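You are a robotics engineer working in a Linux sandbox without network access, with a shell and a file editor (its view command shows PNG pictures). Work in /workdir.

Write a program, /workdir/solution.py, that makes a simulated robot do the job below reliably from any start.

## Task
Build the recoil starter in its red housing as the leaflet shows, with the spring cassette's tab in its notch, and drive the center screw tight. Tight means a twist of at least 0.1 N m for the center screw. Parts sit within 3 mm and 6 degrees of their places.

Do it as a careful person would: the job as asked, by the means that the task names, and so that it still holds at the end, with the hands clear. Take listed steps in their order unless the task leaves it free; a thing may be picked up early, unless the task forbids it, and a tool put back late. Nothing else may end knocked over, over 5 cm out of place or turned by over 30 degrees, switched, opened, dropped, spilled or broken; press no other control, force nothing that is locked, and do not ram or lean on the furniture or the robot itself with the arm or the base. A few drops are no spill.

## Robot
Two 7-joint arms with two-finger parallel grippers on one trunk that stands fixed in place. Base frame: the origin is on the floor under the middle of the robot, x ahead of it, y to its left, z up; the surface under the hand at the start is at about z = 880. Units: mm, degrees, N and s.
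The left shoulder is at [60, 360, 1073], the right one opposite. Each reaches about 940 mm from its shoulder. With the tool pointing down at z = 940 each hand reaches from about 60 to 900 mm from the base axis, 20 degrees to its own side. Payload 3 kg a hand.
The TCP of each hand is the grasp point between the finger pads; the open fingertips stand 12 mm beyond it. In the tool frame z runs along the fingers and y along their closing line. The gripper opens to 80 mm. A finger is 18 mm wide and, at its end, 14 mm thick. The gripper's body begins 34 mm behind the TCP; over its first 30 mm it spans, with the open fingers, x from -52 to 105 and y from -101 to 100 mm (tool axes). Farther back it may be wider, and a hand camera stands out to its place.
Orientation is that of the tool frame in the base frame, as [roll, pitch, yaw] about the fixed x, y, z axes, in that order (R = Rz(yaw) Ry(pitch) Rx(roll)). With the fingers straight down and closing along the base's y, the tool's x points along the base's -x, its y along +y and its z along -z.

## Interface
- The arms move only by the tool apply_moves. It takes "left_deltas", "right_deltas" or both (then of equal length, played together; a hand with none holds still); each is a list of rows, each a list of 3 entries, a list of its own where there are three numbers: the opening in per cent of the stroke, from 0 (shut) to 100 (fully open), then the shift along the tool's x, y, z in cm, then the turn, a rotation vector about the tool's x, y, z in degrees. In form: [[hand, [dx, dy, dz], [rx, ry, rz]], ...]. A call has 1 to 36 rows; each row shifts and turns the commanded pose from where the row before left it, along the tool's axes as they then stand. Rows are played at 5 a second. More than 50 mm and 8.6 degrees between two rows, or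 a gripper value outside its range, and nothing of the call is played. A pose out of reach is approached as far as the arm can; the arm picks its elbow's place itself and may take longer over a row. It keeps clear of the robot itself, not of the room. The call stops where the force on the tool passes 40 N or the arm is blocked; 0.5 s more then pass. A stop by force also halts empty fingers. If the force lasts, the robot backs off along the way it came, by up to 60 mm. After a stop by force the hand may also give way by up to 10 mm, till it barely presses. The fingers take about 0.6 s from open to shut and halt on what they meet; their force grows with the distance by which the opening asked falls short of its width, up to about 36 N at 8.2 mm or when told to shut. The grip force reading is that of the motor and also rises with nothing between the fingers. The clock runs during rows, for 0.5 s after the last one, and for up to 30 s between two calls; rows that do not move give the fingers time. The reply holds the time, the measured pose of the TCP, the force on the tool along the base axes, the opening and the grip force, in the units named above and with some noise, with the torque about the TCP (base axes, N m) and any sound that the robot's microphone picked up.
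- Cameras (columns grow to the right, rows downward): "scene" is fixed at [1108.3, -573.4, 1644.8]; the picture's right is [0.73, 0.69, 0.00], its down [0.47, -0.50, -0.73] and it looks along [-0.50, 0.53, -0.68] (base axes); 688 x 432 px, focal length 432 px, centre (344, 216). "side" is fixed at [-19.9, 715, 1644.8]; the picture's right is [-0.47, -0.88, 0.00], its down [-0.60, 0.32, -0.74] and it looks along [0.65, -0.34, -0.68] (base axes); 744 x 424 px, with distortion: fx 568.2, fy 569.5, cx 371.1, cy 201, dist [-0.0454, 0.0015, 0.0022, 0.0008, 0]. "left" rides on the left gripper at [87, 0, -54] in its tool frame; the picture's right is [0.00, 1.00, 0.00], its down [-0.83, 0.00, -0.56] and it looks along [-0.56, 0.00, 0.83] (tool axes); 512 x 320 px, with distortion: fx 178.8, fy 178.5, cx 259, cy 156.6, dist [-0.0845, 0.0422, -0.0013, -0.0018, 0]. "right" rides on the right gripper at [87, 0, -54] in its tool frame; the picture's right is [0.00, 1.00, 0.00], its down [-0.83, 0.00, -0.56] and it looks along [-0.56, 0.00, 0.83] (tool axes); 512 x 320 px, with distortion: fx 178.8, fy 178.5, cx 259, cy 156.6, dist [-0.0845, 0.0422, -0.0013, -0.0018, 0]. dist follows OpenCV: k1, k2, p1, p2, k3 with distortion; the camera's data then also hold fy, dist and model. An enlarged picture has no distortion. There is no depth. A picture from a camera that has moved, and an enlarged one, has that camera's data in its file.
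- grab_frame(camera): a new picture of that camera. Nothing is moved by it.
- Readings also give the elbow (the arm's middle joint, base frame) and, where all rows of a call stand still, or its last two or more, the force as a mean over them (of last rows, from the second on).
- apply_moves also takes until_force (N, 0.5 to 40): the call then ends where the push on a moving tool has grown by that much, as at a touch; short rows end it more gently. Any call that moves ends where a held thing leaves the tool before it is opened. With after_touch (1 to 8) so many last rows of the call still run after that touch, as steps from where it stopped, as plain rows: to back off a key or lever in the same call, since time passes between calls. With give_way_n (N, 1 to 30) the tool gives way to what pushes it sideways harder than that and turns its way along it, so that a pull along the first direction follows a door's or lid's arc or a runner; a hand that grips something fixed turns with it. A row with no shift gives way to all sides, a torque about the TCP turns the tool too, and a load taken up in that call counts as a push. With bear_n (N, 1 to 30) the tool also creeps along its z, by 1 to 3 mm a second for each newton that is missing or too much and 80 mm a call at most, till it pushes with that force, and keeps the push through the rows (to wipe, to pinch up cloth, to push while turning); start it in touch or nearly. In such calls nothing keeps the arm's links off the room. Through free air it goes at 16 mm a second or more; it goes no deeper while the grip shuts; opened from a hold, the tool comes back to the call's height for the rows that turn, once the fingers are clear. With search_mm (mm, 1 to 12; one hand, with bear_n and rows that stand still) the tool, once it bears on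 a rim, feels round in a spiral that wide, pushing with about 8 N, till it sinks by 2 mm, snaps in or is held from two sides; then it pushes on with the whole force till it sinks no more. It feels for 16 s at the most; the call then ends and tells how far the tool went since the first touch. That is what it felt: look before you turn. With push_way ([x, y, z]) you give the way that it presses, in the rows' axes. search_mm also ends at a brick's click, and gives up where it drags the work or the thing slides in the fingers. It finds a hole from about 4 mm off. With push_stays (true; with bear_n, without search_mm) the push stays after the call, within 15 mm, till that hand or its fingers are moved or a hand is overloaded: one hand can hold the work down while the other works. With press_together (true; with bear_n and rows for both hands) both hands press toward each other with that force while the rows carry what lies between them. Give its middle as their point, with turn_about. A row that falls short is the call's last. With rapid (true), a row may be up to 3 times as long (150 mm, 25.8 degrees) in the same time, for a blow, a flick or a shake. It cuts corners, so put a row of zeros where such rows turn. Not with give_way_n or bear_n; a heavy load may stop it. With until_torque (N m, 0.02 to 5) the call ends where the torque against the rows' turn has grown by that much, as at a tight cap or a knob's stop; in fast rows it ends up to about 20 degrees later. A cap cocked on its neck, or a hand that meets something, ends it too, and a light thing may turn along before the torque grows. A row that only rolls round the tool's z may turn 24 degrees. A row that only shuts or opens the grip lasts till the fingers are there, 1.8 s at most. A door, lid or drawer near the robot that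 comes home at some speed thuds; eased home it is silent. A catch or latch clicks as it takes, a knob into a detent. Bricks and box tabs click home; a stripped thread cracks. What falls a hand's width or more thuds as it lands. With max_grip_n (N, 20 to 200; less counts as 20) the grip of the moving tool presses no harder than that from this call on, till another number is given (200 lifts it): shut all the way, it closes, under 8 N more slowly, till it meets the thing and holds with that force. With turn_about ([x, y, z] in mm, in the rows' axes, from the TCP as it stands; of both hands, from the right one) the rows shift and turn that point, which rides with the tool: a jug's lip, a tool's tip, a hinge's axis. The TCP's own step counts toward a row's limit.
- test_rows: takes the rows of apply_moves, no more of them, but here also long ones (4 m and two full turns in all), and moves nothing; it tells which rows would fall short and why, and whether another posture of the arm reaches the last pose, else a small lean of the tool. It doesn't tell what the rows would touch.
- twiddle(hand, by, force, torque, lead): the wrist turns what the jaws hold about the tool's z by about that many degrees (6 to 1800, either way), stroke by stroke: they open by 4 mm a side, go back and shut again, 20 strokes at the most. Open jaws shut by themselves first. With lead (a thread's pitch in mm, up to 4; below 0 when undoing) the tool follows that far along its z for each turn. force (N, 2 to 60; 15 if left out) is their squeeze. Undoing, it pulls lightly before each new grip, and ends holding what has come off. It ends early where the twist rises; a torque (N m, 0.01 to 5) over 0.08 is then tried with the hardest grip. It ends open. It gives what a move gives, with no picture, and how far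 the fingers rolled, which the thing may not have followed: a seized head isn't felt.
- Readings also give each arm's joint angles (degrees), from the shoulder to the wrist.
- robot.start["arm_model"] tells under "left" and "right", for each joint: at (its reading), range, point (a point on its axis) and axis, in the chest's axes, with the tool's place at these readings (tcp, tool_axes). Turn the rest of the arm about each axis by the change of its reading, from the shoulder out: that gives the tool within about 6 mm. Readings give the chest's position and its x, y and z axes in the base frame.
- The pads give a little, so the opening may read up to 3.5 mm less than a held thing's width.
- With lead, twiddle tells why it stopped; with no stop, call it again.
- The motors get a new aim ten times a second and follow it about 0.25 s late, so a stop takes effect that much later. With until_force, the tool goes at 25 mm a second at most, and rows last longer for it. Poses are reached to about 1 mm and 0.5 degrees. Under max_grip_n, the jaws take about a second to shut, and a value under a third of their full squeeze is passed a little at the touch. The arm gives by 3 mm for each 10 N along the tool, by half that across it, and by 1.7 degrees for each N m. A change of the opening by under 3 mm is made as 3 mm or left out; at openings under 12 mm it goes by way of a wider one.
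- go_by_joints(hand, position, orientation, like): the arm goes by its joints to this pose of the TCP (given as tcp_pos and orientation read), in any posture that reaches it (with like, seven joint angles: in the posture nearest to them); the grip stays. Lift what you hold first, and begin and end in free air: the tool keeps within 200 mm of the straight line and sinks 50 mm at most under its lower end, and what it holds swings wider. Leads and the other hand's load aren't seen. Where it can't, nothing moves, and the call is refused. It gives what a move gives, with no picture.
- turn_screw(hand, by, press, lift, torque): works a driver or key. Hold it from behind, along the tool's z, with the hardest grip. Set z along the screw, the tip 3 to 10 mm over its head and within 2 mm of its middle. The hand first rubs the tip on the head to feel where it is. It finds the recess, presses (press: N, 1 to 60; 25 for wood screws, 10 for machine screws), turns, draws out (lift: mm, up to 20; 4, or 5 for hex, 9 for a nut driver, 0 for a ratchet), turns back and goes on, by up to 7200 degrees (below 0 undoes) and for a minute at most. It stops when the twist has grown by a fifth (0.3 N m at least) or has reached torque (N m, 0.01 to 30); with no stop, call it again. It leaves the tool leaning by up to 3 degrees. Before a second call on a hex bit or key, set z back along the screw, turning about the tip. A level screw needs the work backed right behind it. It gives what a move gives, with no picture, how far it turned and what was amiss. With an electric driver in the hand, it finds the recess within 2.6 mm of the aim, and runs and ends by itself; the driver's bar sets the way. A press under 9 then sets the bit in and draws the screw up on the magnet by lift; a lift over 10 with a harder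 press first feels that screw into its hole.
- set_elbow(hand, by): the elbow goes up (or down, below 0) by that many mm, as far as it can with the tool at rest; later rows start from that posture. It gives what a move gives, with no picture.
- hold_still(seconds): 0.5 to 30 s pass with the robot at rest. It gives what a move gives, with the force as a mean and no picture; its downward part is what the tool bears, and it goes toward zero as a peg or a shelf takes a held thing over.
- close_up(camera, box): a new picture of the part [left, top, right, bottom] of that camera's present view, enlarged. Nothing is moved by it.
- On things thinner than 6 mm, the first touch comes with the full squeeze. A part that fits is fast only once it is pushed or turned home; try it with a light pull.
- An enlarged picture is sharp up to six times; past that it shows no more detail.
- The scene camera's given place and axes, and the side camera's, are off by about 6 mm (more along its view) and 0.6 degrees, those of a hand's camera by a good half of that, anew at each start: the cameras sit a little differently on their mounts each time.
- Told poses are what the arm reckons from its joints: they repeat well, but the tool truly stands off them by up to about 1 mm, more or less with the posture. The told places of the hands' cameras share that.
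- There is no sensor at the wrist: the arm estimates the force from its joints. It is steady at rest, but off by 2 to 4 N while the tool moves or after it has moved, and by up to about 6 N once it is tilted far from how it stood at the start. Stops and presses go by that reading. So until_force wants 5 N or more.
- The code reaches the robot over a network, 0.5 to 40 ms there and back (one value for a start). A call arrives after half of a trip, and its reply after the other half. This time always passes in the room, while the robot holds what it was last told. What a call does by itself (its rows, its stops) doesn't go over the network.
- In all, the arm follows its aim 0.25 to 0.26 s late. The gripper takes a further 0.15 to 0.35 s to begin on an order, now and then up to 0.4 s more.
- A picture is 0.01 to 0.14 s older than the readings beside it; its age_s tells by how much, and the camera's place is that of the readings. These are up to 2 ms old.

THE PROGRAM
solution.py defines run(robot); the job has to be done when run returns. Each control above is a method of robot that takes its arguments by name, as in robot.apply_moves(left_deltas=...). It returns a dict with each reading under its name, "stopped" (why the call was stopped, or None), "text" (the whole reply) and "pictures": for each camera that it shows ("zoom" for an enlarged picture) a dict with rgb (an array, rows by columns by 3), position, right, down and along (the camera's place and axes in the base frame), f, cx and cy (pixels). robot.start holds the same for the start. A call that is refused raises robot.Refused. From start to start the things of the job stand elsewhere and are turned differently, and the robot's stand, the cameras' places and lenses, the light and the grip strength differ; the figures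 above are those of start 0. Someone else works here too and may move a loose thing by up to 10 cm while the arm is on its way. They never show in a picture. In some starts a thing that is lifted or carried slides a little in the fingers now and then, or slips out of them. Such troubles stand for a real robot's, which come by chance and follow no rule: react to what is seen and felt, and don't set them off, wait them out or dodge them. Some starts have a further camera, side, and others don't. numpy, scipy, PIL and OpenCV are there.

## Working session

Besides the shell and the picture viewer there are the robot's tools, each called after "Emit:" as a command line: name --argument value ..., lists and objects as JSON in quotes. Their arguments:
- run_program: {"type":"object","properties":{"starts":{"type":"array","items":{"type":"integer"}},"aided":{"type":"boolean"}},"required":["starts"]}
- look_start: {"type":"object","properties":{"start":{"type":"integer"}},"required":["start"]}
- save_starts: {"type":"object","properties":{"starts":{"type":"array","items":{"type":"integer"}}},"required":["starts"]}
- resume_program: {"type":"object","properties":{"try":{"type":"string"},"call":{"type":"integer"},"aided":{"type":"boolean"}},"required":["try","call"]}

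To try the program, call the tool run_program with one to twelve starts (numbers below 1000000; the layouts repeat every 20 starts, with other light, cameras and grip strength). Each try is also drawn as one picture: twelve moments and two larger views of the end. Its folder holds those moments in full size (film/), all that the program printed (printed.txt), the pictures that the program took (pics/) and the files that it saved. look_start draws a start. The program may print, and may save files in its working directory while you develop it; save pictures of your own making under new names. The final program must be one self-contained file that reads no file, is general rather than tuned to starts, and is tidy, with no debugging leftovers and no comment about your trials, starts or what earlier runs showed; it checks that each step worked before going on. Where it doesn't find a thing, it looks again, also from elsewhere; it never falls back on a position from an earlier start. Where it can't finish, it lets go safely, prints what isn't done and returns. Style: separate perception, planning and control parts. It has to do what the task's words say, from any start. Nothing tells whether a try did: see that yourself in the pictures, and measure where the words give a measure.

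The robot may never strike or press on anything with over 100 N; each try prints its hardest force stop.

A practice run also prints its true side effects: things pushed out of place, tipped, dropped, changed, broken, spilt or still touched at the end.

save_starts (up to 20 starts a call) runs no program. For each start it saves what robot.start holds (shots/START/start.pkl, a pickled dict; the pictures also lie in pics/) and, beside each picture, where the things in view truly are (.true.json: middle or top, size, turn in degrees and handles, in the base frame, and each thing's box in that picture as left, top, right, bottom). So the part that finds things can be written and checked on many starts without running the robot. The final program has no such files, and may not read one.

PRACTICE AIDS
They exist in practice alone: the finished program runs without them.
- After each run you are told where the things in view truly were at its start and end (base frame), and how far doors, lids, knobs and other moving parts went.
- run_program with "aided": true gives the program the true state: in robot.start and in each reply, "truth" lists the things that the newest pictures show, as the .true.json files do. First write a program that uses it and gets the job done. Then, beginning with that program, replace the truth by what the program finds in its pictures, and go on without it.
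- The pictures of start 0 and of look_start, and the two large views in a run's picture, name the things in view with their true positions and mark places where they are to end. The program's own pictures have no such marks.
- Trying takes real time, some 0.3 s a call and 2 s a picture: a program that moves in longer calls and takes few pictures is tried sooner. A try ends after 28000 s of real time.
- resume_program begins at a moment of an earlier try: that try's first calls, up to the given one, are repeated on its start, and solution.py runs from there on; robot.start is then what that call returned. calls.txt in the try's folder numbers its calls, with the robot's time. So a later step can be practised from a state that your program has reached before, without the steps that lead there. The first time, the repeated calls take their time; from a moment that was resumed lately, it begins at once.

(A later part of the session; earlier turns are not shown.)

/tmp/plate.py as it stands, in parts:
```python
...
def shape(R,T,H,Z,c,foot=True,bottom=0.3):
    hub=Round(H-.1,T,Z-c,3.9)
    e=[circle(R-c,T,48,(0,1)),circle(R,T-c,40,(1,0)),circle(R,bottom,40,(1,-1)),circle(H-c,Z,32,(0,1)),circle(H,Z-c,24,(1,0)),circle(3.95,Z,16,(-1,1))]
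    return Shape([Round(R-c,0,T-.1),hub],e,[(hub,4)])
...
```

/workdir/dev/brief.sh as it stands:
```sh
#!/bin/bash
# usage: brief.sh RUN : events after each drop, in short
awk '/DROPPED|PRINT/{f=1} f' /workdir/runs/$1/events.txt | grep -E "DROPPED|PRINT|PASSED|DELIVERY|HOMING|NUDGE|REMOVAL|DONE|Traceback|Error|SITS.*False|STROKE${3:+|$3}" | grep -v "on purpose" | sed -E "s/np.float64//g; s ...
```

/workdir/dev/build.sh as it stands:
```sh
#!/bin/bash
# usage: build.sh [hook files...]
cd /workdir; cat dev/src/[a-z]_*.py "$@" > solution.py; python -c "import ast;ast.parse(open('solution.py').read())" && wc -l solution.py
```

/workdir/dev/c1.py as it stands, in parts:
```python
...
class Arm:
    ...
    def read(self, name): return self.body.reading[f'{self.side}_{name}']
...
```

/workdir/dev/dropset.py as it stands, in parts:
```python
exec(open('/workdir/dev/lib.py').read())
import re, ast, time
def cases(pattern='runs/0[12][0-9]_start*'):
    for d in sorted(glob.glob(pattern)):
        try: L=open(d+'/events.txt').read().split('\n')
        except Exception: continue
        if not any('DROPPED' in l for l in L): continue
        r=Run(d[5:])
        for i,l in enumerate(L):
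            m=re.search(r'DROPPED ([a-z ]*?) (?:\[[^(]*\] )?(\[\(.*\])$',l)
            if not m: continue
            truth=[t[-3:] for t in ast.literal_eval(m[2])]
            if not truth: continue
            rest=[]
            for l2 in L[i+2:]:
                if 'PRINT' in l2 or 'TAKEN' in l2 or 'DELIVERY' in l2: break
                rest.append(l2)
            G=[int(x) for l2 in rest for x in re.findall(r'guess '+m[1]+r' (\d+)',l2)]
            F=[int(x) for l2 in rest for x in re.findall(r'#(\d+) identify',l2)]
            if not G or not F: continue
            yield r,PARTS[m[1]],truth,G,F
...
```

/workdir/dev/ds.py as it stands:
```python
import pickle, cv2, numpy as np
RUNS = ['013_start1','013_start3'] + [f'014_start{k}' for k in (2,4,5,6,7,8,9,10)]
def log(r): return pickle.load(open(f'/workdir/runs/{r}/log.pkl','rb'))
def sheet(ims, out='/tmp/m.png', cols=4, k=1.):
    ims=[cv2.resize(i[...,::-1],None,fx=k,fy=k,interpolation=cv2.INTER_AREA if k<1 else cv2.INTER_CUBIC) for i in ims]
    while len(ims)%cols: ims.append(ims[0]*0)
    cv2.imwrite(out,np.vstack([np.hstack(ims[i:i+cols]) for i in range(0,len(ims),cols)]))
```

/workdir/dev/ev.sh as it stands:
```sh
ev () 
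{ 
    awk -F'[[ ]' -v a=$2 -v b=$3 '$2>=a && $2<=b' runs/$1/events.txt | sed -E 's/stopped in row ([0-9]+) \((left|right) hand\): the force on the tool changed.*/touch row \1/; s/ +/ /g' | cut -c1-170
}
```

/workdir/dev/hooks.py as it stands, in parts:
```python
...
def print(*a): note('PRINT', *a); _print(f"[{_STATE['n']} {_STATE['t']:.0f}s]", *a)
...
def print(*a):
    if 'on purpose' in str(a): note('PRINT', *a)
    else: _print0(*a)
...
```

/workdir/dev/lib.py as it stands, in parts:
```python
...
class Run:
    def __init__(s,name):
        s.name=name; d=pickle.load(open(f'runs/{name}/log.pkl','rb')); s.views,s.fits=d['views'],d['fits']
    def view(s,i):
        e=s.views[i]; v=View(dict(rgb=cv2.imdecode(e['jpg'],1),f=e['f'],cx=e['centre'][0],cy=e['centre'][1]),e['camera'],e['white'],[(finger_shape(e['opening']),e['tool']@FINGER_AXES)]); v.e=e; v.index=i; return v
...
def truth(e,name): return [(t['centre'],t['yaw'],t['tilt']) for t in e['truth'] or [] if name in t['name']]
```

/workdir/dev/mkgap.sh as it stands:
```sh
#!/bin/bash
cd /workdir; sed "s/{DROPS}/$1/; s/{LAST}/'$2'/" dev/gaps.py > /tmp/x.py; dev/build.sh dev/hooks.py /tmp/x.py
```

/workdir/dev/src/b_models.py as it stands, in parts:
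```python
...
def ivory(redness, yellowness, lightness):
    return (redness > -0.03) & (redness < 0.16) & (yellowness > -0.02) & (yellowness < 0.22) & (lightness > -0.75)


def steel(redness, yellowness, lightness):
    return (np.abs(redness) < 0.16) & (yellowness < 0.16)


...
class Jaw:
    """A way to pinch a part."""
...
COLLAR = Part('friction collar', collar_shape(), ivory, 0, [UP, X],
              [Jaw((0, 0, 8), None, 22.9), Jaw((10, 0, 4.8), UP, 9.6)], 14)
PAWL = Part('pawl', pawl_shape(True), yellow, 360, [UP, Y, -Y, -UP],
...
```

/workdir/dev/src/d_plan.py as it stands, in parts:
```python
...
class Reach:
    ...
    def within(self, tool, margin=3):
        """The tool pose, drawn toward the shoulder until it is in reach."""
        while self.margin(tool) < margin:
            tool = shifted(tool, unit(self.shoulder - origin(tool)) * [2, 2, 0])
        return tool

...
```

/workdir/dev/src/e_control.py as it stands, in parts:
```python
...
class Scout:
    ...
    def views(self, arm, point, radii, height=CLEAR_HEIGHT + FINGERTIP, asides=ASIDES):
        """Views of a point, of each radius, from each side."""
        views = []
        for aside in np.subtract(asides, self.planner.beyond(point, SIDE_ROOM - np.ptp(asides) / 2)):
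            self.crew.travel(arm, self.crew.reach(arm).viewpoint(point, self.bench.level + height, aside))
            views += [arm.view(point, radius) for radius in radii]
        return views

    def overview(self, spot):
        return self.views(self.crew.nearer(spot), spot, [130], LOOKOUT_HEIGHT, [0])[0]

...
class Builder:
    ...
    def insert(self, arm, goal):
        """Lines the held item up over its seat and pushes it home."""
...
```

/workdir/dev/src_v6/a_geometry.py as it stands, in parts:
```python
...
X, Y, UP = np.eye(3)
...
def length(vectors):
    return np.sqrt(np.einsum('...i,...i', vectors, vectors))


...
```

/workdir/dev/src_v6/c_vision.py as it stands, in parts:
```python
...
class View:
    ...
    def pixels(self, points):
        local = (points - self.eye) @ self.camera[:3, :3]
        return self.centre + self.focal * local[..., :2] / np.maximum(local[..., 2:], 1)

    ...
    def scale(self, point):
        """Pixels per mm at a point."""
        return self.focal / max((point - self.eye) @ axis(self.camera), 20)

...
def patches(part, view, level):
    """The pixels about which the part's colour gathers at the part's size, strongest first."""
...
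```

View /tmp/m.png

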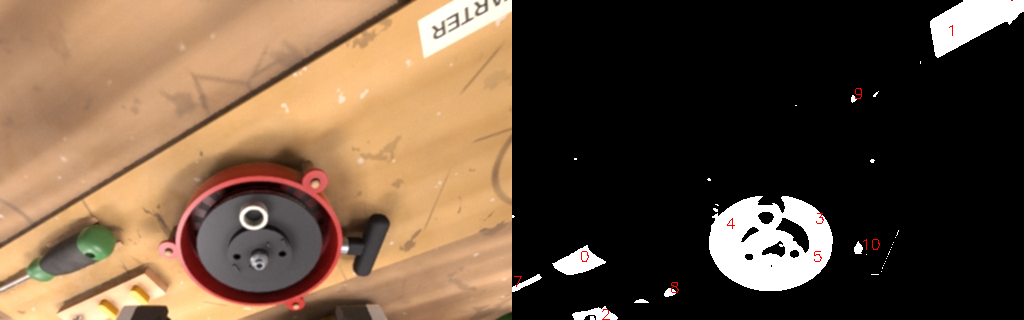

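```bash
cd /workdir && cat dev/dropset.py; cat > /tmp/v.py <<'EOF'
exec(open('/workdir/dev/lib.py').read())
def mk(a, b):
    def f(r, y, l): return ivory(r, y, l) * np.exp(a * np.minimum(l - b, 0))
    return f
cands = {'old': ivory, '2,.1': mk(2, .1), '3,.1': mk(3, .1), '3,.3': mk(3,.3), '4,0': mk(4, 0)}
import collections
for name in sorted(os.listdir('runs')):
    if not os.path.exists(f'runs/{name}/log.pkl') or name < '020': continue
    try: r = Run(name)
    except Exception: continue
    for i, e in enumerate(r.views):
        if 'overview' not in e['tags'] or 'survey' in e['tags'] or not e['truth']: continue
        t = truth(e, 'collar')
        if not t or not any('collar' in f['name'] and abs(f['views'][0] - i) < 4 and f['views'][0] > i for f in r.fits if f['kind']=='identify'): continue
        v = r.view(i); px = v.pixels(np.array(t[0][0]))
        if not v.within(px, 8): continue
        out = []
        for k, c in cands.items():
            COLLAR.mark = (c, *COLLAR.mark[1:])
            P = patches(COLLAR, v, 890)
            d = length(P - px) / v.scale(np.array(t[0][0])) if len(P) else np.array([99])
            out.append(int(np.argmax(d < 9)) if d.min() < 9 else '-')
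        print(name, i, t[0][0], t[0][2], out)
EOF
OMP_NUM_THREADS=1 python /tmp/v.py
```

```text
exec(open('/workdir/dev/lib.py').read())
import re, ast, time
def cases(pattern='runs/0[12][0-9]_start*'):
    for d in sorted(glob.glob(pattern)):
        try: L=open(d+'/events.txt').read().split('\n')
        except Exception: continue
        if not any('DROPPED' in l for l in L): continue
        r=Run(d[5:])
        for i,l in enumerate(L):
            m=re.search(r'DROPPED ([a-z ]*?) (?:\[[^(]*\] )?(\[\(.*\])$',l)
            if not m: continue
            truth=[t[-3:] for t in ast.literal_eval(m[2])]
            if not truth: continue
            rest=[]
            for l2 in L[i+2:]:
                if 'PRINT' in l2 or 'TAKEN' in l2 or 'DELIVERY' in l2: break
                rest.append(l2)
            G=[int(x) for l2 in rest for x in re.findall(r'guess '+m[1]+r' (\d+)',l2)]
            F=[int(x) for l2 in rest for x in re.findall(r'#(\d+) identify',l2)]
            if not G or not F: continue
            yield r,PARTS[m[1]],truth,G,F
def miss(part,T,truth): 
    return min(((length(point_in(T,part.shape.middle)-np.array(c)),t) for c,_,t in truth))
def ground(O):
    H=[f for s,f in O if s is HOUSING.shape]
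    return [(s,levelled(H[0])) for s in (JOB_BOARD,TABLE)] if H else []
020_start22 46 [823.0, -119.0, 894.0] 0 [2, 1, 1, 1, 1]
022_start23 65 [813.0, -119.0, 894.0] 0 [4, 1, 2, 2, 2]
022_start25 54 [821.0, -119.0, 894.0] 0 [4, 2, 2, '-', 2]
022_start26 51 [810.0, -125.0, 894.0] 0 [5, 5, 5, 6, 5]
022_start27 44 [798.0, -103.0, 894.0] 0 [7, 1, 2, 2, 2]
031_start106 63 [819.0, -144.0, 894.0] 0 [4, 1, 1, 1, 1]
031_start106 67 [800.0, -77.0, 924.0] 44 [5, 0, 0, 0, 0]
041_start108 53 [824.0, -49.0, 905.0] 90 [3, 3, 3, 3, 3]
041_start108 60 [824.0, -49.0, 905.0] 90 [5, 5, '-', '-', '-']
041_start108 69 [824.0, -49.0, 905.0] 90 [5, 4, 4, 4, 4]
041_start108 80 [824.0, -49.0, 905.0] 90 [2, 2, 5, '-', 4]
041_start109 50 [768.0, -22.0, 937.0] 23 [1, 1, 1, 1, 1]
041_start109 54 [792.0, -77.0, 928.0] 85 [0, 0, 0, 0, 0]
041_start110 57 [809.0, -68.0, 905.0] 90 [1, 2, 2, 3, 2]
041_start110 62 [809.0, -68.0, 905.0] 90 [4, 3, 2, '-', 2]
041_start110 92 [809.0, -68.0, 905.0] 90 ['-', '-', '-', '-', '-']
041_start110 140 [809.0, -68.0, 905.0] 90 ['-', '-', '-', '-', '-']
041_start110 178 [809.0, -68.0, 905.0] 90 [7, '-', '-', '-', '-']
041_start110 256 [809.0, -68.0, 905.0] 90 ['-', '-', '-', '-', '-']
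041_start110 293 [809.0, -68.0, 905.0] 90 ['-', '-', '-', '-', '-']
041_start111 68 [822.0, -162.0, 894.0] 0 [5, 1, 1, 1, 1]
041_start111 72 [780.0, -70.0, 923.0] 0 ['-', '-', '-', 1, 1]
043_start112 48 [735.0, 5.0, 923.0] 0 [4, 2, 3, 3, 2]
043_start113 44 [851.0, -116.0, 894.0] 0 [0, 0, 0, 0, 0]
043_start113 48 [762.0, -61.0, 923.0] 0 [1, 1, 1, 1, 2]
043_start114 50 [730.0, -5.0, 923.0] 0 ['-', 3, 3, 4, 3]
043_start114 63 [730.0, -5.0, 923.0] 0 ['-', '-', '-', '-', '-']
043_start114 76 [730.0, -5.0, 923.0] 0 ['-', 2, 2, 3, 2]
043_start115 46 [727.0, -16.0, 923.0] 0 [5, 5, 5, 6, 5]
```

```bash
cd /workdir && cat > /tmp/ed.py <<'EOF'
import sys; sys.path.insert(0,'/workdir/dev'); from edit import *
sub('b', '''def steel(redness''', '''def bright_ivory(redness, yellowness, lightness):
    """Counts more, the lighter it is than black plastic in a glare."""
    return ivory(redness, yellowness, lightness) * np.exp(4 * np.minimum(lightness, 0))


def steel(redness''')
sub('b', "Jaw((10, 0, 4.8), UP, 9.6)], 14)", "Jaw((10, 0, 4.8), UP, 9.6)], 14, mark=(bright_ivory, (0, 0, 4.7), 12))")
EOF
python /tmp/ed.py; cat > /tmp/v.py <<'EOF'
exec(open('/workdir/dev/lib.py').read())
print(COLLAR.shape.middle, COLLAR.shape.radius)
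res = []
for name in sorted(os.listdir('runs')):
    if not os.path.exists(f'runs/{name}/log.pkl') or name < '020': continue
    try: r = Run(name)
    except Exception: continue
    for i, e in enumerate(r.views[:14]):
        if 'overview' not in e['tags'] or 'survey' not in e['tags'] or 'search' in e['tags']: continue
        v = r.view(i); p = np.array([838,-210,894.]); px = v.pixels(p)
        if not v.within(px, 8): continue
        out = []
        for c in (ivory, bright_ivory):
            COLLAR.mark = (c, *COLLAR.mark[1:])
            P = patches(COLLAR, v, 890)
            d = length(P - px) / v.scale(p) if len(P) else np.array([99])
            out.append(int(np.argmax(d < 9)) if d.min() < 9 else -1)
        res.append(tuple(out))
print(res)
EOF
OMP_NUM_THREADS=1 python /tmp/v.py
```

```text
[-0.    0.02  4.65] 12.496635161889435
[(2, 1), (2, 1), (2, 1), (2, 1), (2, 0), (1, 0), (2, 1), (1, 0), (6, 4), (4, 1), (0, 0), (3, 4), (5, 4), (5, 4), (0, 0), (6, 3), (5, 4), (2, 1), (3, 0), (7, 4), (4, 4), (5, 3), (1, 3), (3, 4), (5, 4), (10, 6), (4, 4), (4, 4), (0, 0), (3, 1), (6, 3), (5, 4), (4, 4), (2, 1), (2, 2), (2, 0), (1, 0), (0, 0), (6, 3), (6, 4)]
```

```bash
cd /workdir && grep -h "DROPPED friction collar" runs/041_start108/events.txt runs/041_start110/events.txt; grep -E "SITS rope reel|track rope reel inspect" runs/041_start108/events.txt runs/041_start110/events.txt | cut -c1-200; dev/mkgap.sh "{'pawl':1, 'center screw':1}" "the center screw"
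```

```text
[230 317s] DROPPED friction collar [([824.0, -49.0, 905.0], -125.0, 90)]
[243 341s] DROPPED friction collar [([809.0, -68.0, 905.0], 32.0, 90)]
runs/041_start108/events.txt:[208 290s]   #28 track rope reel inspect sup 0.87 [767.7, -20.4, 904.2, -0.3, -0.1, 179.7] d [-0.1  0.2  0.2 -0.1 -0.2 -0.3] 0.4s
runs/041_start108/events.txt:[208 290s] SITS rope reel True [-0.5, -0.3, 0.2, -0.1, 0.2, -0.2]
runs/041_start110/events.txt:[221 313s]   #30 track rope reel inspect sup 0.88 [768.7, -21.2, 903.1, 0.1, -0.3, 0.3] d [ 0.3  0.2 -0.4  0.3 -0.2  0.5] 0.4s
runs/041_start110/events.txt:[221 313s] SITS rope reel True [0.4, -0.4, 0.2, 0.2, -0.2, 0.4]
2328 solution.py
```

Emit:
run_program --starts '[116,117]' --aided true

```text
start 116: the program ran to its end; ended at 1548 s after 1009 calls; force stops 1, the hardest at 41 N; side effects: none; picture: runs/044_start116/film.png
truly, at the start (base frame, mm): spring cassette middle [785.0, 268.0, 894.0], turned -35.0 degrees; rope reel middle [768.0, 162.0, 902.0], turned -70.0 degrees; starter pawl middle [772.0, -172.0, 902.0], turned -90.0 degrees; starter pawl middle [772.0, -220.0, 902.0], turned -90.0 degrees; friction collar middle [838.0, -210.0, 894.0], turned -90.0 degrees; friction plate middle [840.0, -300.0, 894.0], turned -90.0 degrees; center screw middle [768.0, -270.0, 902.0], turned -90.0 degrees; cross screwdriver middle [694.0, -248.0, 904.0], turned -90.0 degrees; starter job board middle [768.0, -20.0, 903.0], turned -90.0 degrees; starter housing middle [777.0, -1.0, 915.0], turned -90.0 degrees
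truly, at the end (base frame, mm): spring cassette middle [774.0, 5.0, 899.0], turned -89.0 degrees; rope reel middle [772.0, -78.0, 934.0], turned -166.0 degrees; starter pawl middle [743.0, -138.0, 893.0], turned 66.0 degrees; starter pawl middle [764.0, -59.0, 902.0], turned 72.0 degrees; friction collar middle [738.0, 38.0, 899.0], turned -101.0 degrees; friction plate middle [850.0, -275.0, 894.0], turned -90.0 degrees; center screw middle [778.0, -246.0, 902.0], turned -90.0 degrees; cross screwdriver middle [704.0, -224.0, 904.0], turned -90.0 degrees; starter leaflet middle [662.0, 635.0, 1013.0], turned -70.0 degrees; maple block middle [770.0, -590.0, 915.0], turned 100.0 degrees; starter housing middle [787.0, 24.0, 915.0], turned -90.0 degrees; starter job board middle [778.0, 5.0, 903.0], turned -90.0 degrees
truly, parts that move: measuring drawer slides from 0 (shut) to 352 (open) mm: 0 at the start, 0 to 0 on the way, 0 at the end; spanners drawer slides from 0 (shut) to 352 (open) mm: 0 at the start, 0 to 0 on the way, 0 at the end; tire inflator pressure dial turns from 0 (shut) to 120 (open) degrees: 0 at the start, 0 to 0 on the way, 0 at the end; tire inflator start button slides from 0 (shut) to 4 (open) mm: -0 at the start, -0 to -0 on the way, -0 at the end; locks drawer slides from 0 (shut) to 352 (open) mm: 0 at the start, 0 to 0 on the way, 0 at the end
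[111 158s] Trying again: the spring cassette does not sit in its place.
[371 589s] Trying again: the pawl is nowhere to be seen.
[550 854s] Trying again: the left hand did not get to its place.
[577 887s] Trying again: the rope reel slipped out of the fingers.
[714 1082s] Trying again: the pawl slipped out of the fingers.
[742 1122s] Trying again: the right hand met something.
[766 1157s] Trying again: the fingers did not get a hold on the pawl.
[779 1178s] Trying again: the fingers did not get a hold on the pawl.
[790 1197s] Trying again: the fingers did not get a hold on the pawl.
[817 1241s] Trying again: the fingers did not get a hold on the pawl.
[831 1264s] Trying again: the fingers did not get a hold on the pawl.
[870 1324s] Trying again: the left hand met something.
[904 1369s] Trying again: the right hand did not get to its place.
[923 1394s] Trying again: the fingers did not get a hold on the pawl.
[937 1413s] Trying again: the fingers did not get a hold on the pawl.
[947 1431s] Trying again: the fingers did not get a hold on the pawl.
[978 1476s] Trying again: the fingers did not get a hold on the pawl.
[988 1492s] Trying again: the pawl cannot be taken as it lies.
[997 1523s] Trying again: the right hand met something.
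[1007 1544s] STOPPED too much went wrong, and now the right hand met something

start 117: the program ran to its end; ended at 1488 s after 778 calls; force stops 0; side effects: none; picture: runs/044_start117/film.png
truly, at the start (base frame, mm): spring cassette middle [785.0, 268.0, 894.0], turned -35.0 degrees; rope reel middle [768.0, 162.0, 902.0], turned -70.0 degrees; starter pawl middle [772.0, -172.0, 902.0], turned -90.0 degrees; starter pawl middle [772.0, -220.0, 902.0], turned -90.0 degrees; friction collar middle [838.0, -210.0, 894.0], turned -90.0 degrees; friction plate middle [840.0, -300.0, 894.0], turned -90.0 degrees; center screw middle [768.0, -270.0, 902.0], turned -90.0 degrees; starter housing middle [777.0, -1.0, 915.0], turned -90.0 degrees; starter job board middle [768.0, -20.0, 903.0], turned -90.0 degrees; cross screwdriver middle [694.0, -248.0, 904.0], turned -90.0 degrees; tire inflator pressure dial middle [922.0, 5.0, 940.0], turned to 0.0 degrees (shut 0.0, open 120.0); tire inflator start button middle [929.0, -50.0, 928.0], slid to -0.0 (shut 0.0, open 4.0)
truly, at the end (base frame, mm): spring cassette middle [764.0, -21.0, 899.0], turned -89.0 degrees; rope reel middle [769.0, -20.0, 917.0], turned -88.0 degrees; starter pawl middle [771.0, -39.0, 927.0], turned -89.0 degrees; starter pawl middle [722.0, 29.0, 910.0], turned -60.0 degrees; friction collar middle [768.0, -20.0, 932.0], turned 3.0 degrees; friction plate middle [769.0, -20.0, 943.0], turned -90.0 degrees; center screw middle [736.0, -74.0, 903.0], turned -90.0 degrees; cross screwdriver middle [694.0, -248.0, 904.0], turned -90.0 degrees; starter leaflet middle [662.0, 607.0, 1013.0], turned -55.0 degrees; maple block middle [770.0, -590.0, 915.0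], turned 100.0 degrees; starter job board middle [768.0, -20.0, 903.0], turned -90.0 degrees; starter housing middle [777.0, -1.0, 915.0], turned -90.0 degrees
truly, parts that move: tire inflator pressure dial turns from 0 (shut) to 120 (open) degrees: 0 at the start, 0 to 0 on the way, 0 at the end; tire inflator start button slides from 0 (shut) to 4 (open) mm: -0 at the start, -0 to -0 on the way, -0 at the end; measuring drawer slides from 0 (shut) to 352 (open) mm: 0 at the start, 0 to 0 on the way, 0 at the end; spanners drawer slides from 0 (shut) to 352 (open) mm: 0 at the start, 0 to 0 on the way, 0 at the end; locks drawer slides from 0 (shut) to 352 (open) mm: 0 at the start, 0 to 0 on the way, 0 at the end
[287 442s] Trying again: the pawl cannot be taken as it lies.
[333 567s] Trying again: the pawl cannot be taken as it lies.
[657 1188s] Trying again: the center screw cannot be taken as it lies.
[765 1427s] Trying again: the center screw cannot be taken as it lies.
[769 1443s] Trying again: the center screw cannot be taken as it lies.
[773 1458s] Trying again: the center screw cannot be taken as it lies.
[777 1473s] STOPPED too much went wrong, and now the center screw cannot be taken as it lies
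```

```bash
cd /workdir && for s in 117 116; do echo == $s; dev/brief.sh 044_start$s 130 "NO WAY|TAKEN|stopped in row.*passed" | head -70; done
```

```text
== 117
240 DROPPED pawl 153 [([766.0, -1.0, 927.0], 93.0, 0), ([722.0, 29.0, 910.0], -61.0, 98)]
287 DELIVERY pawl None 0.2s
287 REMOVAL pawl None 2.3s
287 NUDGE pawl None 1.5s
287 PRINT the pawl cannot be taken as it lies.
333 DELIVERY pawl None 0.2s
333 REMOVAL pawl None 2.2s
333 NUDGE pawl None 1.5s
333 PRINT the pawl cannot be taken as it lies.
402 DELIVERY pawl None 0.3s
402 REMOVAL pawl (left, 30, cost, 42.5, (-132.0)) 5.0s
415 TAKEN pawl left tilt 0.0
431 DELIVERY pawl (right, 7, cost, 20.7, (-75.0), ONWARD, (left, 30, cost, 0.0, (-71.0))) 0.3s
440 TAKEN pawl right tilt 89.0
455 PASSED left 29.0
476 DONE fit the pawl
480 DELIVERY plate (right, 25.8, cost, 2.7, (26.0)) 2.6s
490 TAKEN plate right tilt 0.0
511 DONE fit the plate
515 DELIVERY screw (right, 10.8, cost, 1.1, (26.0)) 2.2s
528 TAKEN screw right tilt 1.0
540 DROPPED screw 239 [([736.0, -74.0, 903.0], -90.0, 0), ([694.0, -248.0, 904.0], -90.0, 0)]
657 DELIVERY screw None 0.9s
657 REMOVAL screw None 3.1s
657 NUDGE screw None 3.6s
657 PRINT the screw cannot be taken as it lies.
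765 DELIVERY screw None 0.9s
765 REMOVAL screw None 3.1s
765 NUDGE screw None 3.8s
765 PRINT the screw cannot be taken as it lies.
769 DELIVERY screw None 0.9s
769 REMOVAL screw None 3.0s
769 NUDGE screw None 3.5s
769 PRINT the screw cannot be taken as it lies.
773 DELIVERY screw None 0.9s
773 REMOVAL screw None 3.0s
773 NUDGE screw None 3.6s
773 PRINT the screw cannot be taken as it lies.
777 DELIVERY screw None 0.9s
777 REMOVAL screw None 3.1s
777 NUDGE screw None 3.6s
777 PRINT STOPPED too much went wrong, and now the screw cannot be taken as it lies
== 116
111 PRINT the cassette does not sit in its place.
115 DELIVERY cassette (right, 56, cost, 10.2, (11.0)) 1.3s
125 TAKEN cassette right tilt 4.0
142 DONE fit the cassette
147 DELIVERY reel (left, 57.8, cost, 3.2, (13.0)) 1.5s
158 TAKEN reel left tilt 0.0
192 DONE fit the reel
196 DELIVERY collar (right, 22.9, cost, 2.2, (56.0)) 1.5s
208 TAKEN collar right tilt 0.0
229 DONE fit the collar
233 DELIVERY pawl (right, 30, cost, 6.0, (-56.0)) 1.0s
246 TAKEN pawl right tilt 0.0
268 DONE fit the pawl
272 DELIVERY pawl (right, 30, cost, 7.3, (-54.0)) 0.3s
283 TAKEN pawl right tilt 0.0
292 DROPPED pawl 138 [([771.0, -39.0, 927.0], -91.0, 0), ([742.0, 38.0, 909.0], -68.0, 111)]
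371 PRINT the pawl is nowhere to be seen.
377 HOMING pawl (right, 30, cost, 6.3, (-65.0)) 0.3s
389 TAKEN pawl right tilt 0.0
411 HOMING collar (right, 22.9, cost, 2.8, (11.0)) 0.9s
423 TAKEN collar right tilt 0.0
441 HOMING reel (left, 57.8, cost, 3.3, (22.0)) 0.7s
452 TAKEN reel left tilt 0.0
494 REMOVAL pawl (left, 7, cost, 23.1, (45.0)) 6.6s
507 TAKEN pawl left tilt 180.0
528 DELIVERY reel (left, 57.8, cost, 3.2, (13.0)) 0.8s
540 TAKEN reel left tilt 0.0
550 PRINT the left hand did not get to its place.
563 DELIVERY reel (left, 57.8, cost, 3.2, (14.0)) 0.8s
576 TAKEN reel left tilt 0.0
577 PRINT the reel slipped out of the fingers.
583 DELIVERY reel (left, 57.8, cost, 3.2, (14.0)) 0.7s
596 TAKEN reel left tilt 0.0
618 DELIVERY collar (right, 22.9, cost, 2.1, (56.0)) 0.9s
631 TAKEN collar right tilt 0.0
653 DELIVERY pawl (right, 30, cost, 7.3, (-53.0)) 0.3s
662 TAKEN pawl right tilt 0.0
690 DELIVERY pawl (right, 30, cost, 5.0, (-56.0)) 0.2s
704 TAKEN pawl right tilt 0.0
714 PRINT the pawl slipped out of the fingers.
727 DELIVERY pawl (right, 30, cost, 6.6, (-56.0)) 0.3s
736 TAKEN pawl right tilt 7.0
742 PRINT the right hand met something.
756 DELIVERY pawl (right, 9.1, cost, 20.2, (11.0), ONWARD, (left, 30, cost, 0.0, (-77.0))) 0.7s
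766 PRINT the fingers did not get a hold on the pawl.
770 DELIVERY pawl (right, 7, cost, 22.5, (-78.0), ONWARD, (left, 30, cost, 0.0, (-76.0))) 0.7s
779 PRINT the fingers did not get a hold on the pawl.
783 DELIVERY pawl (right, 9.1, cost, 20.3, (11.0), ONWARD, (left, 30, cost, 0.0, (-77.0))) 1.0s
790 PRINT the fingers did not get a hold on the pawl.
794 NUDGE pawl (right, 0, cost, 16.5, (-21.0)) 2.6s
810 DELIVERY pawl (right, 9.1, cost, 20.6, (11.0), ONWARD, (left, 30, cost, 0.0, (-77.0))) 1.1s
817 PRINT the fingers did not get a hold on the pawl.
821 DELIVERY pawl (right, 7, cost, 23.4, (-78.0), ONWARD, (left, 30, cost, 0.0, (-76.0))) 1.2s
831 PRINT the fingers did not get a hold on the pawl.
835 DELIVERY pawl (right, 9.1, cost, 23.4, (11.0), ONWARD, (left, 30, cost, 0.0, (-76.0))) 1.2s
843 TAKEN pawl right tilt 96.0
862 PASSED left 28.8
870 PRINT the left hand met something.
885 DELIVERY pawl (right, 30, cost, 5.7, (-56.0)) 0.4s
894 TAKEN pawl right tilt 7.0
902 ! apply_moves [stopped in row 2 (right hand): the force on the tool passed its limit at 41 N (the readings are from after the 
904 PRINT the right hand did not get to its place.
917 DELIVERY pawl (right, 9.1, cost, 23.1, (10.0), ONWARD, (left, 30, cost, 0.0, (-81.0))) 0.7s
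923 PRINT the fingers did not get a hold on the pawl.
927 DELIVERY pawl (right, 7, cost, 26.4, (-72.0), ONWARD, (left, 30, cost, 0.0, (-81.0))) 0.8s
937 PRINT the fingers did not get a hold on the pawl.
941 DELIVERY pawl (right, 9.1, cost, 28.1, (-145.0), ONWARD, (left, 30, cost, 0.0, (-81.0))) 0.8s
947 PRINT the fingers did not get a hold on the pawl.
952 NUDGE pawl (right, 0, cost, 19.3, (27.0)) 3.5s
968 DELIVERY pawl (right, 9.1, cost, 22.3, (11.0), ONWARD, (left, 30, cost, 0.0, (-81.0))) 0.7s
```

```bash
cd /workdir && . dev/ev.sh; ev 044_start117 240 402 | grep -v "^.*!" | sed -E 's/\[[0-9]+ [0-9]+s\]/&/; s/ d \[.*//' | cut -c1-130 | head -70
```

```text
[240 325s] DROPPED pawl 153 [([766.0, -1.0, 927.0], 93.0, 0), ([722.0, 29.0, 910.0], -61.0, 98)]
[240 325s] PRINT Trying again: (dropped on purpose).
[243 332s] guess pawl 60 [([728.0, 26.0, 911.0], 54, 0.65), ([953.0, 4.0, 880.0], 53, 0.55)] 0.8s
[247 336s] #40 identify pawl examine sup 0.42 [733.3, 31.8, 909.0, -30.9, -35.9, -138.6]
[249 344s] guess pawl 63 [([742.0, 24.0, 905.0], 53, 0.44)] 0.4s
[253 349s] #41 identify pawl examine sup 0.35 [733.0, 31.9, 908.1, -33.9, -15.1, -147.2]
[256 360s] guess pawl 66 [([735.0, 55.0, 901.0], 53, 0.57), ([816.0, -289.0, 902.0], 43, 0.49), ([679.0, -224.0, 890.0], 0, 0.19)]
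[261 368s] #42 identify pawl examine sup 0.33 [733.9, 28.7, 908.9, -34.3, -45.7, -137.1]
[266 382s] #43 identify pawl examine sup 0.29 [819.1, -287.7, 889.5, -0.0, -0.0, 35.0]
[269 395s] guess pawl 71 [([917.0, 423.0, 880.0], 54, 0.55), ([723.0, 27.0, 920.0], 72, 0.47), ([979.0, 382.0, 869.0], 51, 0.47)] 
[273 401s] #44 identify pawl examine sup 0.33 [733.6, 29.5, 910.2, -27.7, -43.8, -137.2]
[277 414s] #45 identify pawl examine sup 0.44 [897.4, 378.5, 888.5, -0.0, 0.0, 89.0]
[280 425s] guess pawl 76 [([804.0, -287.0, 903.0], 69, 0.46), ([693.0, -231.0, 880.0], 66, 0.25)] 0.8s
[284 430s] #46 identify pawl examine sup 0.26 [832.4, -293.3, 881.8, -18.7, -78.3, 72.2]
[287 442s] guess pawl 79 [] 0.0s
[287 442s] DELIVERY pawl None 0.2s
[287 442s] REMOVAL pawl None 2.3s
[287 442s] NUDGE pawl None 1.5s
[287 442s] PRINT Trying again: the pawl cannot be taken as it lies.
[291 453s] #47 identify pawl examine sup 0.43 [902.1, 397.1, 885.6, 16.8, -26.5, -90.7]
[293 461s] guess pawl 82 [([899.0, 394.0, 893.0], 65, 0.55), ([1095.0, 385.0, 877.0], 39, 0.54), ([1094.0, 511.0, 885.0], 0, 0.54)
[297 470s] #48 identify pawl examine sup 0.30 [907.8, 376.6, 886.3, -24.6, 2.4, 10.2]
[299 478s] guess pawl 85 [([899.0, 413.0, 897.0], 56, 0.53), ([906.0, 378.0, 886.0], 44, 0.49), ([1018.0, 428.0, 886.0], 56, 0.47)
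[303 486s] #49 identify pawl examine sup 0.36 [901.7, 402.8, 888.0, 34.3, -11.8, -82.7]
[307 495s] #50 identify pawl examine sup 0.42 [897.4, 378.0, 887.7, -0.0, 0.0, 87.5]
[309 504s] guess pawl 90 [([1025.0, -32.0, 899.0], 0, 0.63), ([1094.0, -121.0, 887.0], 57, 0.5), ([1118.0, 383.0, 877.0], 40, 0.49
[313 513s] #51 identify pawl examine sup 0.42 [897.3, 378.1, 889.6, -0.0, 0.0, 89.1]
[315 521s] guess pawl 93 [([910.0, 428.0, 883.0], 56, 0.57), ([891.0, 367.0, 898.0], 54, 0.5), ([1023.0, 427.0, 880.0], 57, 0.46)]
[319 528s] #52 identify pawl examine sup 0.43 [897.1, 376.9, 889.1, -0.0, -0.0, 90.0]
[323 539s] #53 identify pawl examine sup 0.34 [733.3, 31.8, 909.8, -31.6, -34.9, -137.2]
[325 550s] guess pawl 98 [([630.0, 677.0, 876.0], 0, 0.5), ([900.0, 417.0, 886.0], 62, 0.47), ([701.0, 477.0, 885.0], 0, 0.36)] 1.
[329 556s] #54 identify pawl examine sup 0.37 [898.9, 381.4, 886.0, -0.0, -0.0, 89.4]
[331 565s] guess pawl 101 [] 0.0s
[333 567s] guess pawl 102 [([1228.0, 91.0, 872.0], 0, 0.58), ([955.0, -121.0, 874.0], 47, 0.56), ([953.0, -29.0, 877.0], 49, 0.54)
[333 567s] DELIVERY pawl None 0.2s
[333 567s] REMOVAL pawl None 2.2s
[333 567s] NUDGE pawl None 1.5s
[333 567s] PRINT Trying again: the pawl cannot be taken as it lies.
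[337 580s] #55 identify pawl examine sup 0.40 [895.3, 375.0, 891.3, -0.0, 0.0, 89.1]
[339 587s] guess pawl 105 [([1094.0, 380.0, 885.0], 40, 0.55), ([908.0, 417.0, 878.0], 34, 0.54), ([1096.0, 512.0, 886.0], 0, 0.53
[341 592s] guess pawl 106 [([891.0, 405.0, 903.0], 56, 0.53), ([1081.0, 401.0, 888.0], 0, 0.5), ([1034.0, 398.0, 877.0], 0, 0.49)]
[345 600s] #56 identify pawl examine sup 0.25 [903.8, 379.6, 884.2, 48.5, -1.5, -1.3]
[349 609s] #57 identify pawl examine sup 0.31 [902.4, 383.0, 884.8, 89.8, 6.6, 1.4]
[351 618s] guess pawl 111 [([1031.0, -42.0, 891.0], 0, 0.72), ([1109.0, 378.0, 884.0], 36, 0.53), ([903.0, 393.0, 887.0], 49, 0.53
[355 626s] #58 identify pawl examine sup 0.41 [903.4, 402.4, 886.1, 36.0, -19.9, -84.4]
[359 635s] #59 identify pawl examine sup 0.38 [894.6, 371.1, 892.2, -0.0, 0.0, 88.3]
[361 643s] guess pawl 116 [([910.0, 428.0, 883.0], 57, 0.55), ([891.0, 369.0, 895.0], 37, 0.47), ([1009.0, 419.0, 877.0], 69, 0.44
[365 651s] #60 identify pawl examine sup 0.42 [896.8, 377.4, 889.7, 0.0, 0.0, 89.4]
[369 661s] #61 identify pawl examine sup 0.37 [733.5, 31.0, 908.2, -35.3, -31.8, -135.4]
[371 670s] guess pawl 121 [([881.0, 404.0, 900.0], 63, 0.48), ([633.0, 684.0, 872.0], 0, 0.45), ([714.0, 490.0, 872.0], 0, 0.37)] 
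[375 676s] #62 identify pawl examine sup 0.37 [901.6, 397.8, 886.4, 21.6, -9.7, -86.3]
[377 685s] guess pawl 124 [] 0.0s
[379 688s] guess pawl 125 [([948.0, -123.0, 880.0], 49, 0.57), ([1226.0, 91.0, 881.0], 0, 0.56), ([950.0, -33.0, 878.0], 49, 0.55)
[381 692s] guess pawl 126 [([728.0, 25.0, 904.0], 57, 0.65), ([939.0, 6.0, 890.0], 55, 0.58), ([945.0, 49.0, 885.0], 0, 0.54)] 2.6
[385 698s] #63 identify pawl examine sup 0.40 [735.2, 31.8, 907.8, -35.6, -32.9, -137.2]
[390 712s] #64 identify pawl examine sup 0.32 [820.8, -285.0, 889.0, 0.0, 0.0, 31.2]
[393 725s] guess pawl 131 [([738.0, 25.0, 907.0], 53, 0.46), ([798.0, -9.0, 908.0], 0, 0.45)] 0.8s
[397 729s] #65 identify pawl examine sup 0.38 [730.4, 29.4, 911.1, -33.1, -39.6, -134.9]
[402 744s] #66 identify pawl examine sup 0.82 [776.2, -0.8, 927.4, -0.0, -0.0, -176.3]
[402 744s] DELIVERY pawl None 0.3s
[402 744s] REMOVAL pawl ('left', 30, [9.0, -8.7, 14.3, -102.4, 122.0, 22.7], 'cost', 42.5, 'goal', [544.0, -10.3, 887.0, -45.6, -4
```

```bash
cd /workdir && . dev/ev.sh; ev 044_start117 540 657 | grep identify | sed -E 's/ d \[.*//; s/identify center screw examine//' | cut -c1-70 | paste - - | head -20; ev 044_start116 441 745 | grep -vE "guess|settled|grip |align|DELIVERY" | sed -E 's/ d \[.*//; s/stopped in row/stop/' | cut -c1-140 | head -90
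```

```text
[546 960s] #87  sup 0.41 [733.3, -73.0, 896.2, -0.0, -0.0, 0.0]	[551 969s] #88  sup 0.25 [679.6, 173.6, 871.8, 0.0, 0.0, 0.0]
[559 986s] #89  sup 0.22 [680.4, 173.4, 871.5, -0.0, 0.0, -0.0]	[563 994s] #90  sup 0.27 [685.2, 208.3, 862.4, 0.0, 0.0, 0.0]
[568 1004s] #91  sup 0.31 [696.4, -275.1, 895.3, -60.1, -63.4, -71.2]	[574 1016s] #92  sup 0.31 [676.1, -318.9, 893.9, 80.8, -1.6, 158.6]
[578 1024s] #93  sup 0.31 [705.0, -337.9, 878.3, -58.8, -64.1, -69.6]	[582 1031s] #94  sup 0.18 [680.7, -326.1, 887.4, 74.4, -6.7, 153.5]
[586 1039s] #95  sup 0.23 [680.2, -257.9, 893.1, 78.5, -2.7, 158.1]	[590 1046s] #96  sup 0.23 [681.0, -259.5, 891.2, 88.3, -1.6, 154.8]
[597 1062s] #97  sup 0.29 [802.7, 61.6, 922.5, 106.8, -86.6, 53.2]	[601 1071s] #98  sup 0.26 [679.4, 217.6, 871.5, -0.0, -0.0, 0.0]
[606 1082s] #99  sup 0.31 [717.3, -64.5, 913.2, 0.0, -0.0, -0.0]	[610 1092s] #100  sup 0.09 [733.1, -92.6, 946.0, -102.8, -80.0, -60.6]
[615 1102s] #101  sup 0.33 [675.3, 181.4, 881.8, 0.0, -0.0, -0.0]	[619 1110s] #102  sup 0.23 [679.4, 173.5, 871.7, 0.0, -0.0, -0.0]
[626 1122s] #103  sup 0.29 [678.7, -324.7, 889.3, 74.3, -1.4, 161.8]	[630 1132s] #104  sup 0.25 [678.2, -255.4, 895.5, 73.7, -2.1, 160.9]
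[637 1148s] #105  sup 0.44 [680.9, 261.8, 871.1, 0.0, -0.0, -0.0]	[641 1156s] #106  sup 0.23 [679.9, 174.4, 871.7, 0.0, -0.0, -0.0]
[645 1164s] #107  sup 0.20 [667.9, 180.8, 893.6, 38.9, -38.7, 84.1]	[649 1172s] #108  sup 0.24 [680.2, 217.9, 870.9, -0.0, -0.0, 0.0]
[653 1179s] #109  sup 0.31 [678.6, 239.0, 873.3, -0.0, -0.0, 0.0]	[657 1188s] #110  sup 0.44 [681.3, 261.9, 870.4, 0.0, -0.0, -0.0]
[441 680s] #77 track rope reel inspect sup 0.89 [769.8, -20.0, 904.0, 0.2, -0.1, 0.9]
[441 680s] HOMING rope reel ('left', 57.8, [-0.7, 0.2, 28.5, 22.8, 173.5, -1.0], 'cost', 3.3, 'goal', [738.3, 163.6, 889.4, -0.1, -0.2, 20.4
[444 688s] #78 track rope reel close_on sup 0.86 [769.5, -20.2, 903.7, -0.1, -0.3, 0.7]
[452 699s] TAKEN rope reel left [ 21. 56. 14. 53. -14. 68. 19.] tilt 0.0
[462 712s] ! apply_moves ["touch row 10
[469 718s] #79 identify rope reel examine sup 0.85 [738.5, 162.5, 888.5, -0.0, -0.1, -159.5]
[475 726s] #80 identify pawl examine sup 0.52 [754.8, 39.4, 902.1, 60.0, -169.7, -0.3]
[485 747s] #81 identify pawl examine sup 0.32 [755.7, 35.8, 893.1, -40.0, -38.6, -136.1]
[490 757s] #82 identify pawl examine sup 0.39 [815.9, -301.1, 891.7, -0.0, 0.0, 75.6]
[494 767s] #83 identify pawl examine sup 0.35 [818.9, -290.0, 888.2, -0.0, 0.0, 40.4]
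[494 767s] REMOVAL pawl ('left', 7, [3.0, -5.2, -14.0, -0.0, 0.0, 120.0], 'cost', 23.1, 'goal', [537.7, 8.1, 888.9, -162.4, 77.6, -0.0], 'tw
[498 786s] #84 track pawl close_on sup 0.52 [754.3, 39.5, 902.1, 59.9, -169.7, -0.2]
[507 798s] TAKEN pawl left [ 10. 53. 25. 62. -21. 69. -47.] tilt 180.0
[517 814s] ! apply_moves ["touch row 10
[524 821s] #85 identify pawl examine sup 0.83 [537.9, 8.7, 889.0, 162.6, -76.9, -0.1]
[528 828s] #86 identify rope reel examine sup 0.86 [738.3, 162.9, 888.6, 0.0, -0.1, -159.5]
[531 833s] #87 track rope reel close_on sup 0.90 [738.5, 162.9, 888.8, 0.1, -0.1, -159.6]
[540 844s] TAKEN rope reel left [ 9. 34. 9. 93. -9. 50. 27.] tilt 0.0
[544 848s] #88 track rope reel measure_held sup 0.90 [770.2, -21.3, 940.6, 7.5, -3.7, -179.8]
[544 848s] #89 track housing refit_base sup 0.95 [768.6, -20.2, 888.7, -0.0, 0.0, 0.1]
[546 851s] ! apply_moves ['left hand out of reach, approached as far as the arm can: row 1 (row 1: the arm is stretched; short by 4.0 mm and
[547 851s] ! apply_moves ['left hand out of reach, approached as far as the arm can: row 1 (row 1: the arm is stretched; short by 4.0 mm and
[548 852s] ! apply_moves ['left hand out of reach, approached as far as the arm can: row 1 (row 1: the arm is stretched; short by 4.0 mm and
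[549 853s] ! apply_moves ['left hand out of reach, approached as far as the arm can: row 1 (row 1: the arm is stretched; short by 4.0 mm and
[550 854s] ! apply_moves ['left hand out of reach, approached as far as the arm can: row 1 (row 1: the arm is stretched; short by 4.0 mm and
[550 854s] PRINT Trying again: the left hand did not get to its place.
[556 862s] ! apply_moves ["touch row 10
[563 869s] #90 identify rope reel examine sup 0.85 [739.3, 163.2, 888.6, -0.1, -0.0, 20.4]
[566 874s] #91 track rope reel close_on sup 0.89 [739.4, 163.1, 889.0, -0.1, -0.1, 20.5]
[576 886s] TAKEN rope reel left [17. 34. -1. 93. -2. 49. 23.] tilt 0.0
[577 887s] ! apply_moves ['stop 3 (left hand): the held thing left the tool; the commanded pose is now the measured one']
[577 887s] PRINT Trying again: the rope reel slipped out of the fingers.
[583 892s] #92 identify rope reel examine sup 0.86 [738.6, 162.8, 888.3, 0.0, 0.0, -158.8]
[586 897s] #93 track rope reel close_on sup 0.90 [739.0, 163.0, 888.9, 0.2, -0.1, -158.8]
[596 910s] TAKEN rope reel left [18. 33. -1. 93. -2. 49. 24.] tilt 0.0
[600 913s] #94 track rope reel measure_held sup 0.90 [768.6, -19.4, 946.6, 1.0, 0.2, -179.6]
[600 913s] #95 track housing refit_base sup 0.95 [768.7, -20.3, 888.5, -0.0, 0.1, -0.0]
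[602 920s] ! apply_moves ["touch row 22
[604 924s] INSERTED rope reel [-0.5 -0. 0.7] [-1.1, -0.5, -1.1]
[614 937s] #98 track rope reel inspect sup 0.90 [768.4, -20.6, 903.7, -0.2, -0.3, 180.0]
[614 937s] SITS rope reel True [0.3, 0.3, 0.1, -0.2, 0.2, -0.0]
[618 944s] #99 identify friction collar examine sup 0.71 [838.8, -210.8, 888.8, 0.0, 0.0, 0.0]
[621 949s] #100 track friction collar close_on sup 0.88 [839.0, -210.8, 888.9, -0.1, -0.0, 0.0]
[631 962s] TAKEN friction collar right [ 29. 65. -41. 48. 37. 77. -1.] tilt 0.0
[635 967s] #101 track friction collar measure_held sup 0.91 [767.9, -21.9, 946.7, -0.2, -0.4, -29.9]
[635 967s] #102 track housing refit_base sup 0.90 [768.6, -19.9, 889.0, 0.0, 0.1, 0.1]
[640 975s] INSERTED friction collar [-0.1 -0.2 0.4] [-0.2, 0.7, 0.2]
[649 983s] #105 track friction collar inspect sup 0.83 [768.5, -20.2, 926.8, -0.1, 0.1, -29.9]
[649 983s] SITS friction collar True [-0.1, -0.3, -0.1, -0.1, 0.0, -0.0]
[653 989s] #106 identify pawl examine sup 0.86 [762.7, -171.7, 901.3, -0.0, -0.0, -0.1]
[656 996s] #107 track pawl* close_on sup 1.00 [762.2, -170.9, 901.4, -0.1, -0.1, 0.1]
[662 1004s] TAKEN pawl right [ 51. 58. -57. 74. 48. 72. 92.] tilt 0.0
[668 1016s] #108 track pawl measure_held sup 0.98 [777.5, -0.6, 943.0, 0.2, 0.1, 179.7]
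[668 1016s] #109 track rope reel refit_base sup 0.88 [769.8, -20.8, 904.2, -0.0, -0.2, 179.6]
[676 1026s] INSERTED pawl [ 0.4 0.8 -0.4] [-0.5, 1.3, 3.3]
[685 1034s] #112 track rope reel refit_base sup 0.86 [769.9, -20.7, 904.2, -0.1, -0.1, 179.7]
[685 1034s] #113 track pawl* inspect sup 0.99 [778.1, -1.4, 926.8, 0.1, 0.4, -179.7]
[685 1034s] SITS rope reel True [0.3, 0.3, 0.1, -0.0, 0.2, -0.4]
[685 1034s] SITS pawl True [-0.0, -0.4, -0.2, -0.2, -0.0, 0.6]
[690 1044s] #114 identify pawl examine sup 0.63 [538.0, 9.0, 879.5, -0.0, -0.0, -47.7]
[694 1058s] #115 track pawl* close_on sup 0.80 [540.3, 9.2, 878.4, 0.0, -0.2, -47.9]
[704 1070s] TAKEN pawl right [ 82. 31. -48. 114. 31. 49. -15.] tilt 0.0
[709 1075s] #116 track pawl measure_held sup 0.72 [765.4, -40.4, 941.2, -0.2, -3.2, -3.4]
[709 1075s] #117 track rope reel refit_base sup 0.91 [770.0, -20.7, 904.3, 0.1, -0.4, 179.7]
[714 1082s] ! apply_moves ['stop 8 (right hand): the held thing left the tool; the commanded pose is now the measured one']
[714 1082s] PRINT Trying again: the pawl slipped out of the fingers.
[720 1091s] ! apply_moves ['stop 6 (right hand): the held thing left the tool; the commanded pose is now the measured one']
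[727 1099s] #118 identify pawl examine sup 0.70 [755.5, -66.9, 948.3, -3.4, 6.5, 60.3]
[729 1106s] #119 track pawl* close_on sup 0.99 [756.3, -66.4, 949.1, -3.2, 6.6, 60.6]
[736 1115s] TAKEN pawl right [ 34. 57. -22. 45. 14. 86. -122.] tilt 7.0
[740 1120s] #120 track pawl measure_held sup 0.65 [762.3, -36.8, 949.3, 4.9, 10.1, -2.9]
[740 1120s] #121 track rope reel refit_base sup 0.45 [774.4, -21.6, 904.7, 1.0, -0.3, 179.3]
[741 1122s] ! apply_moves ["touch row 2
[742 1122s] PRINT Trying again: the right hand met something.
```

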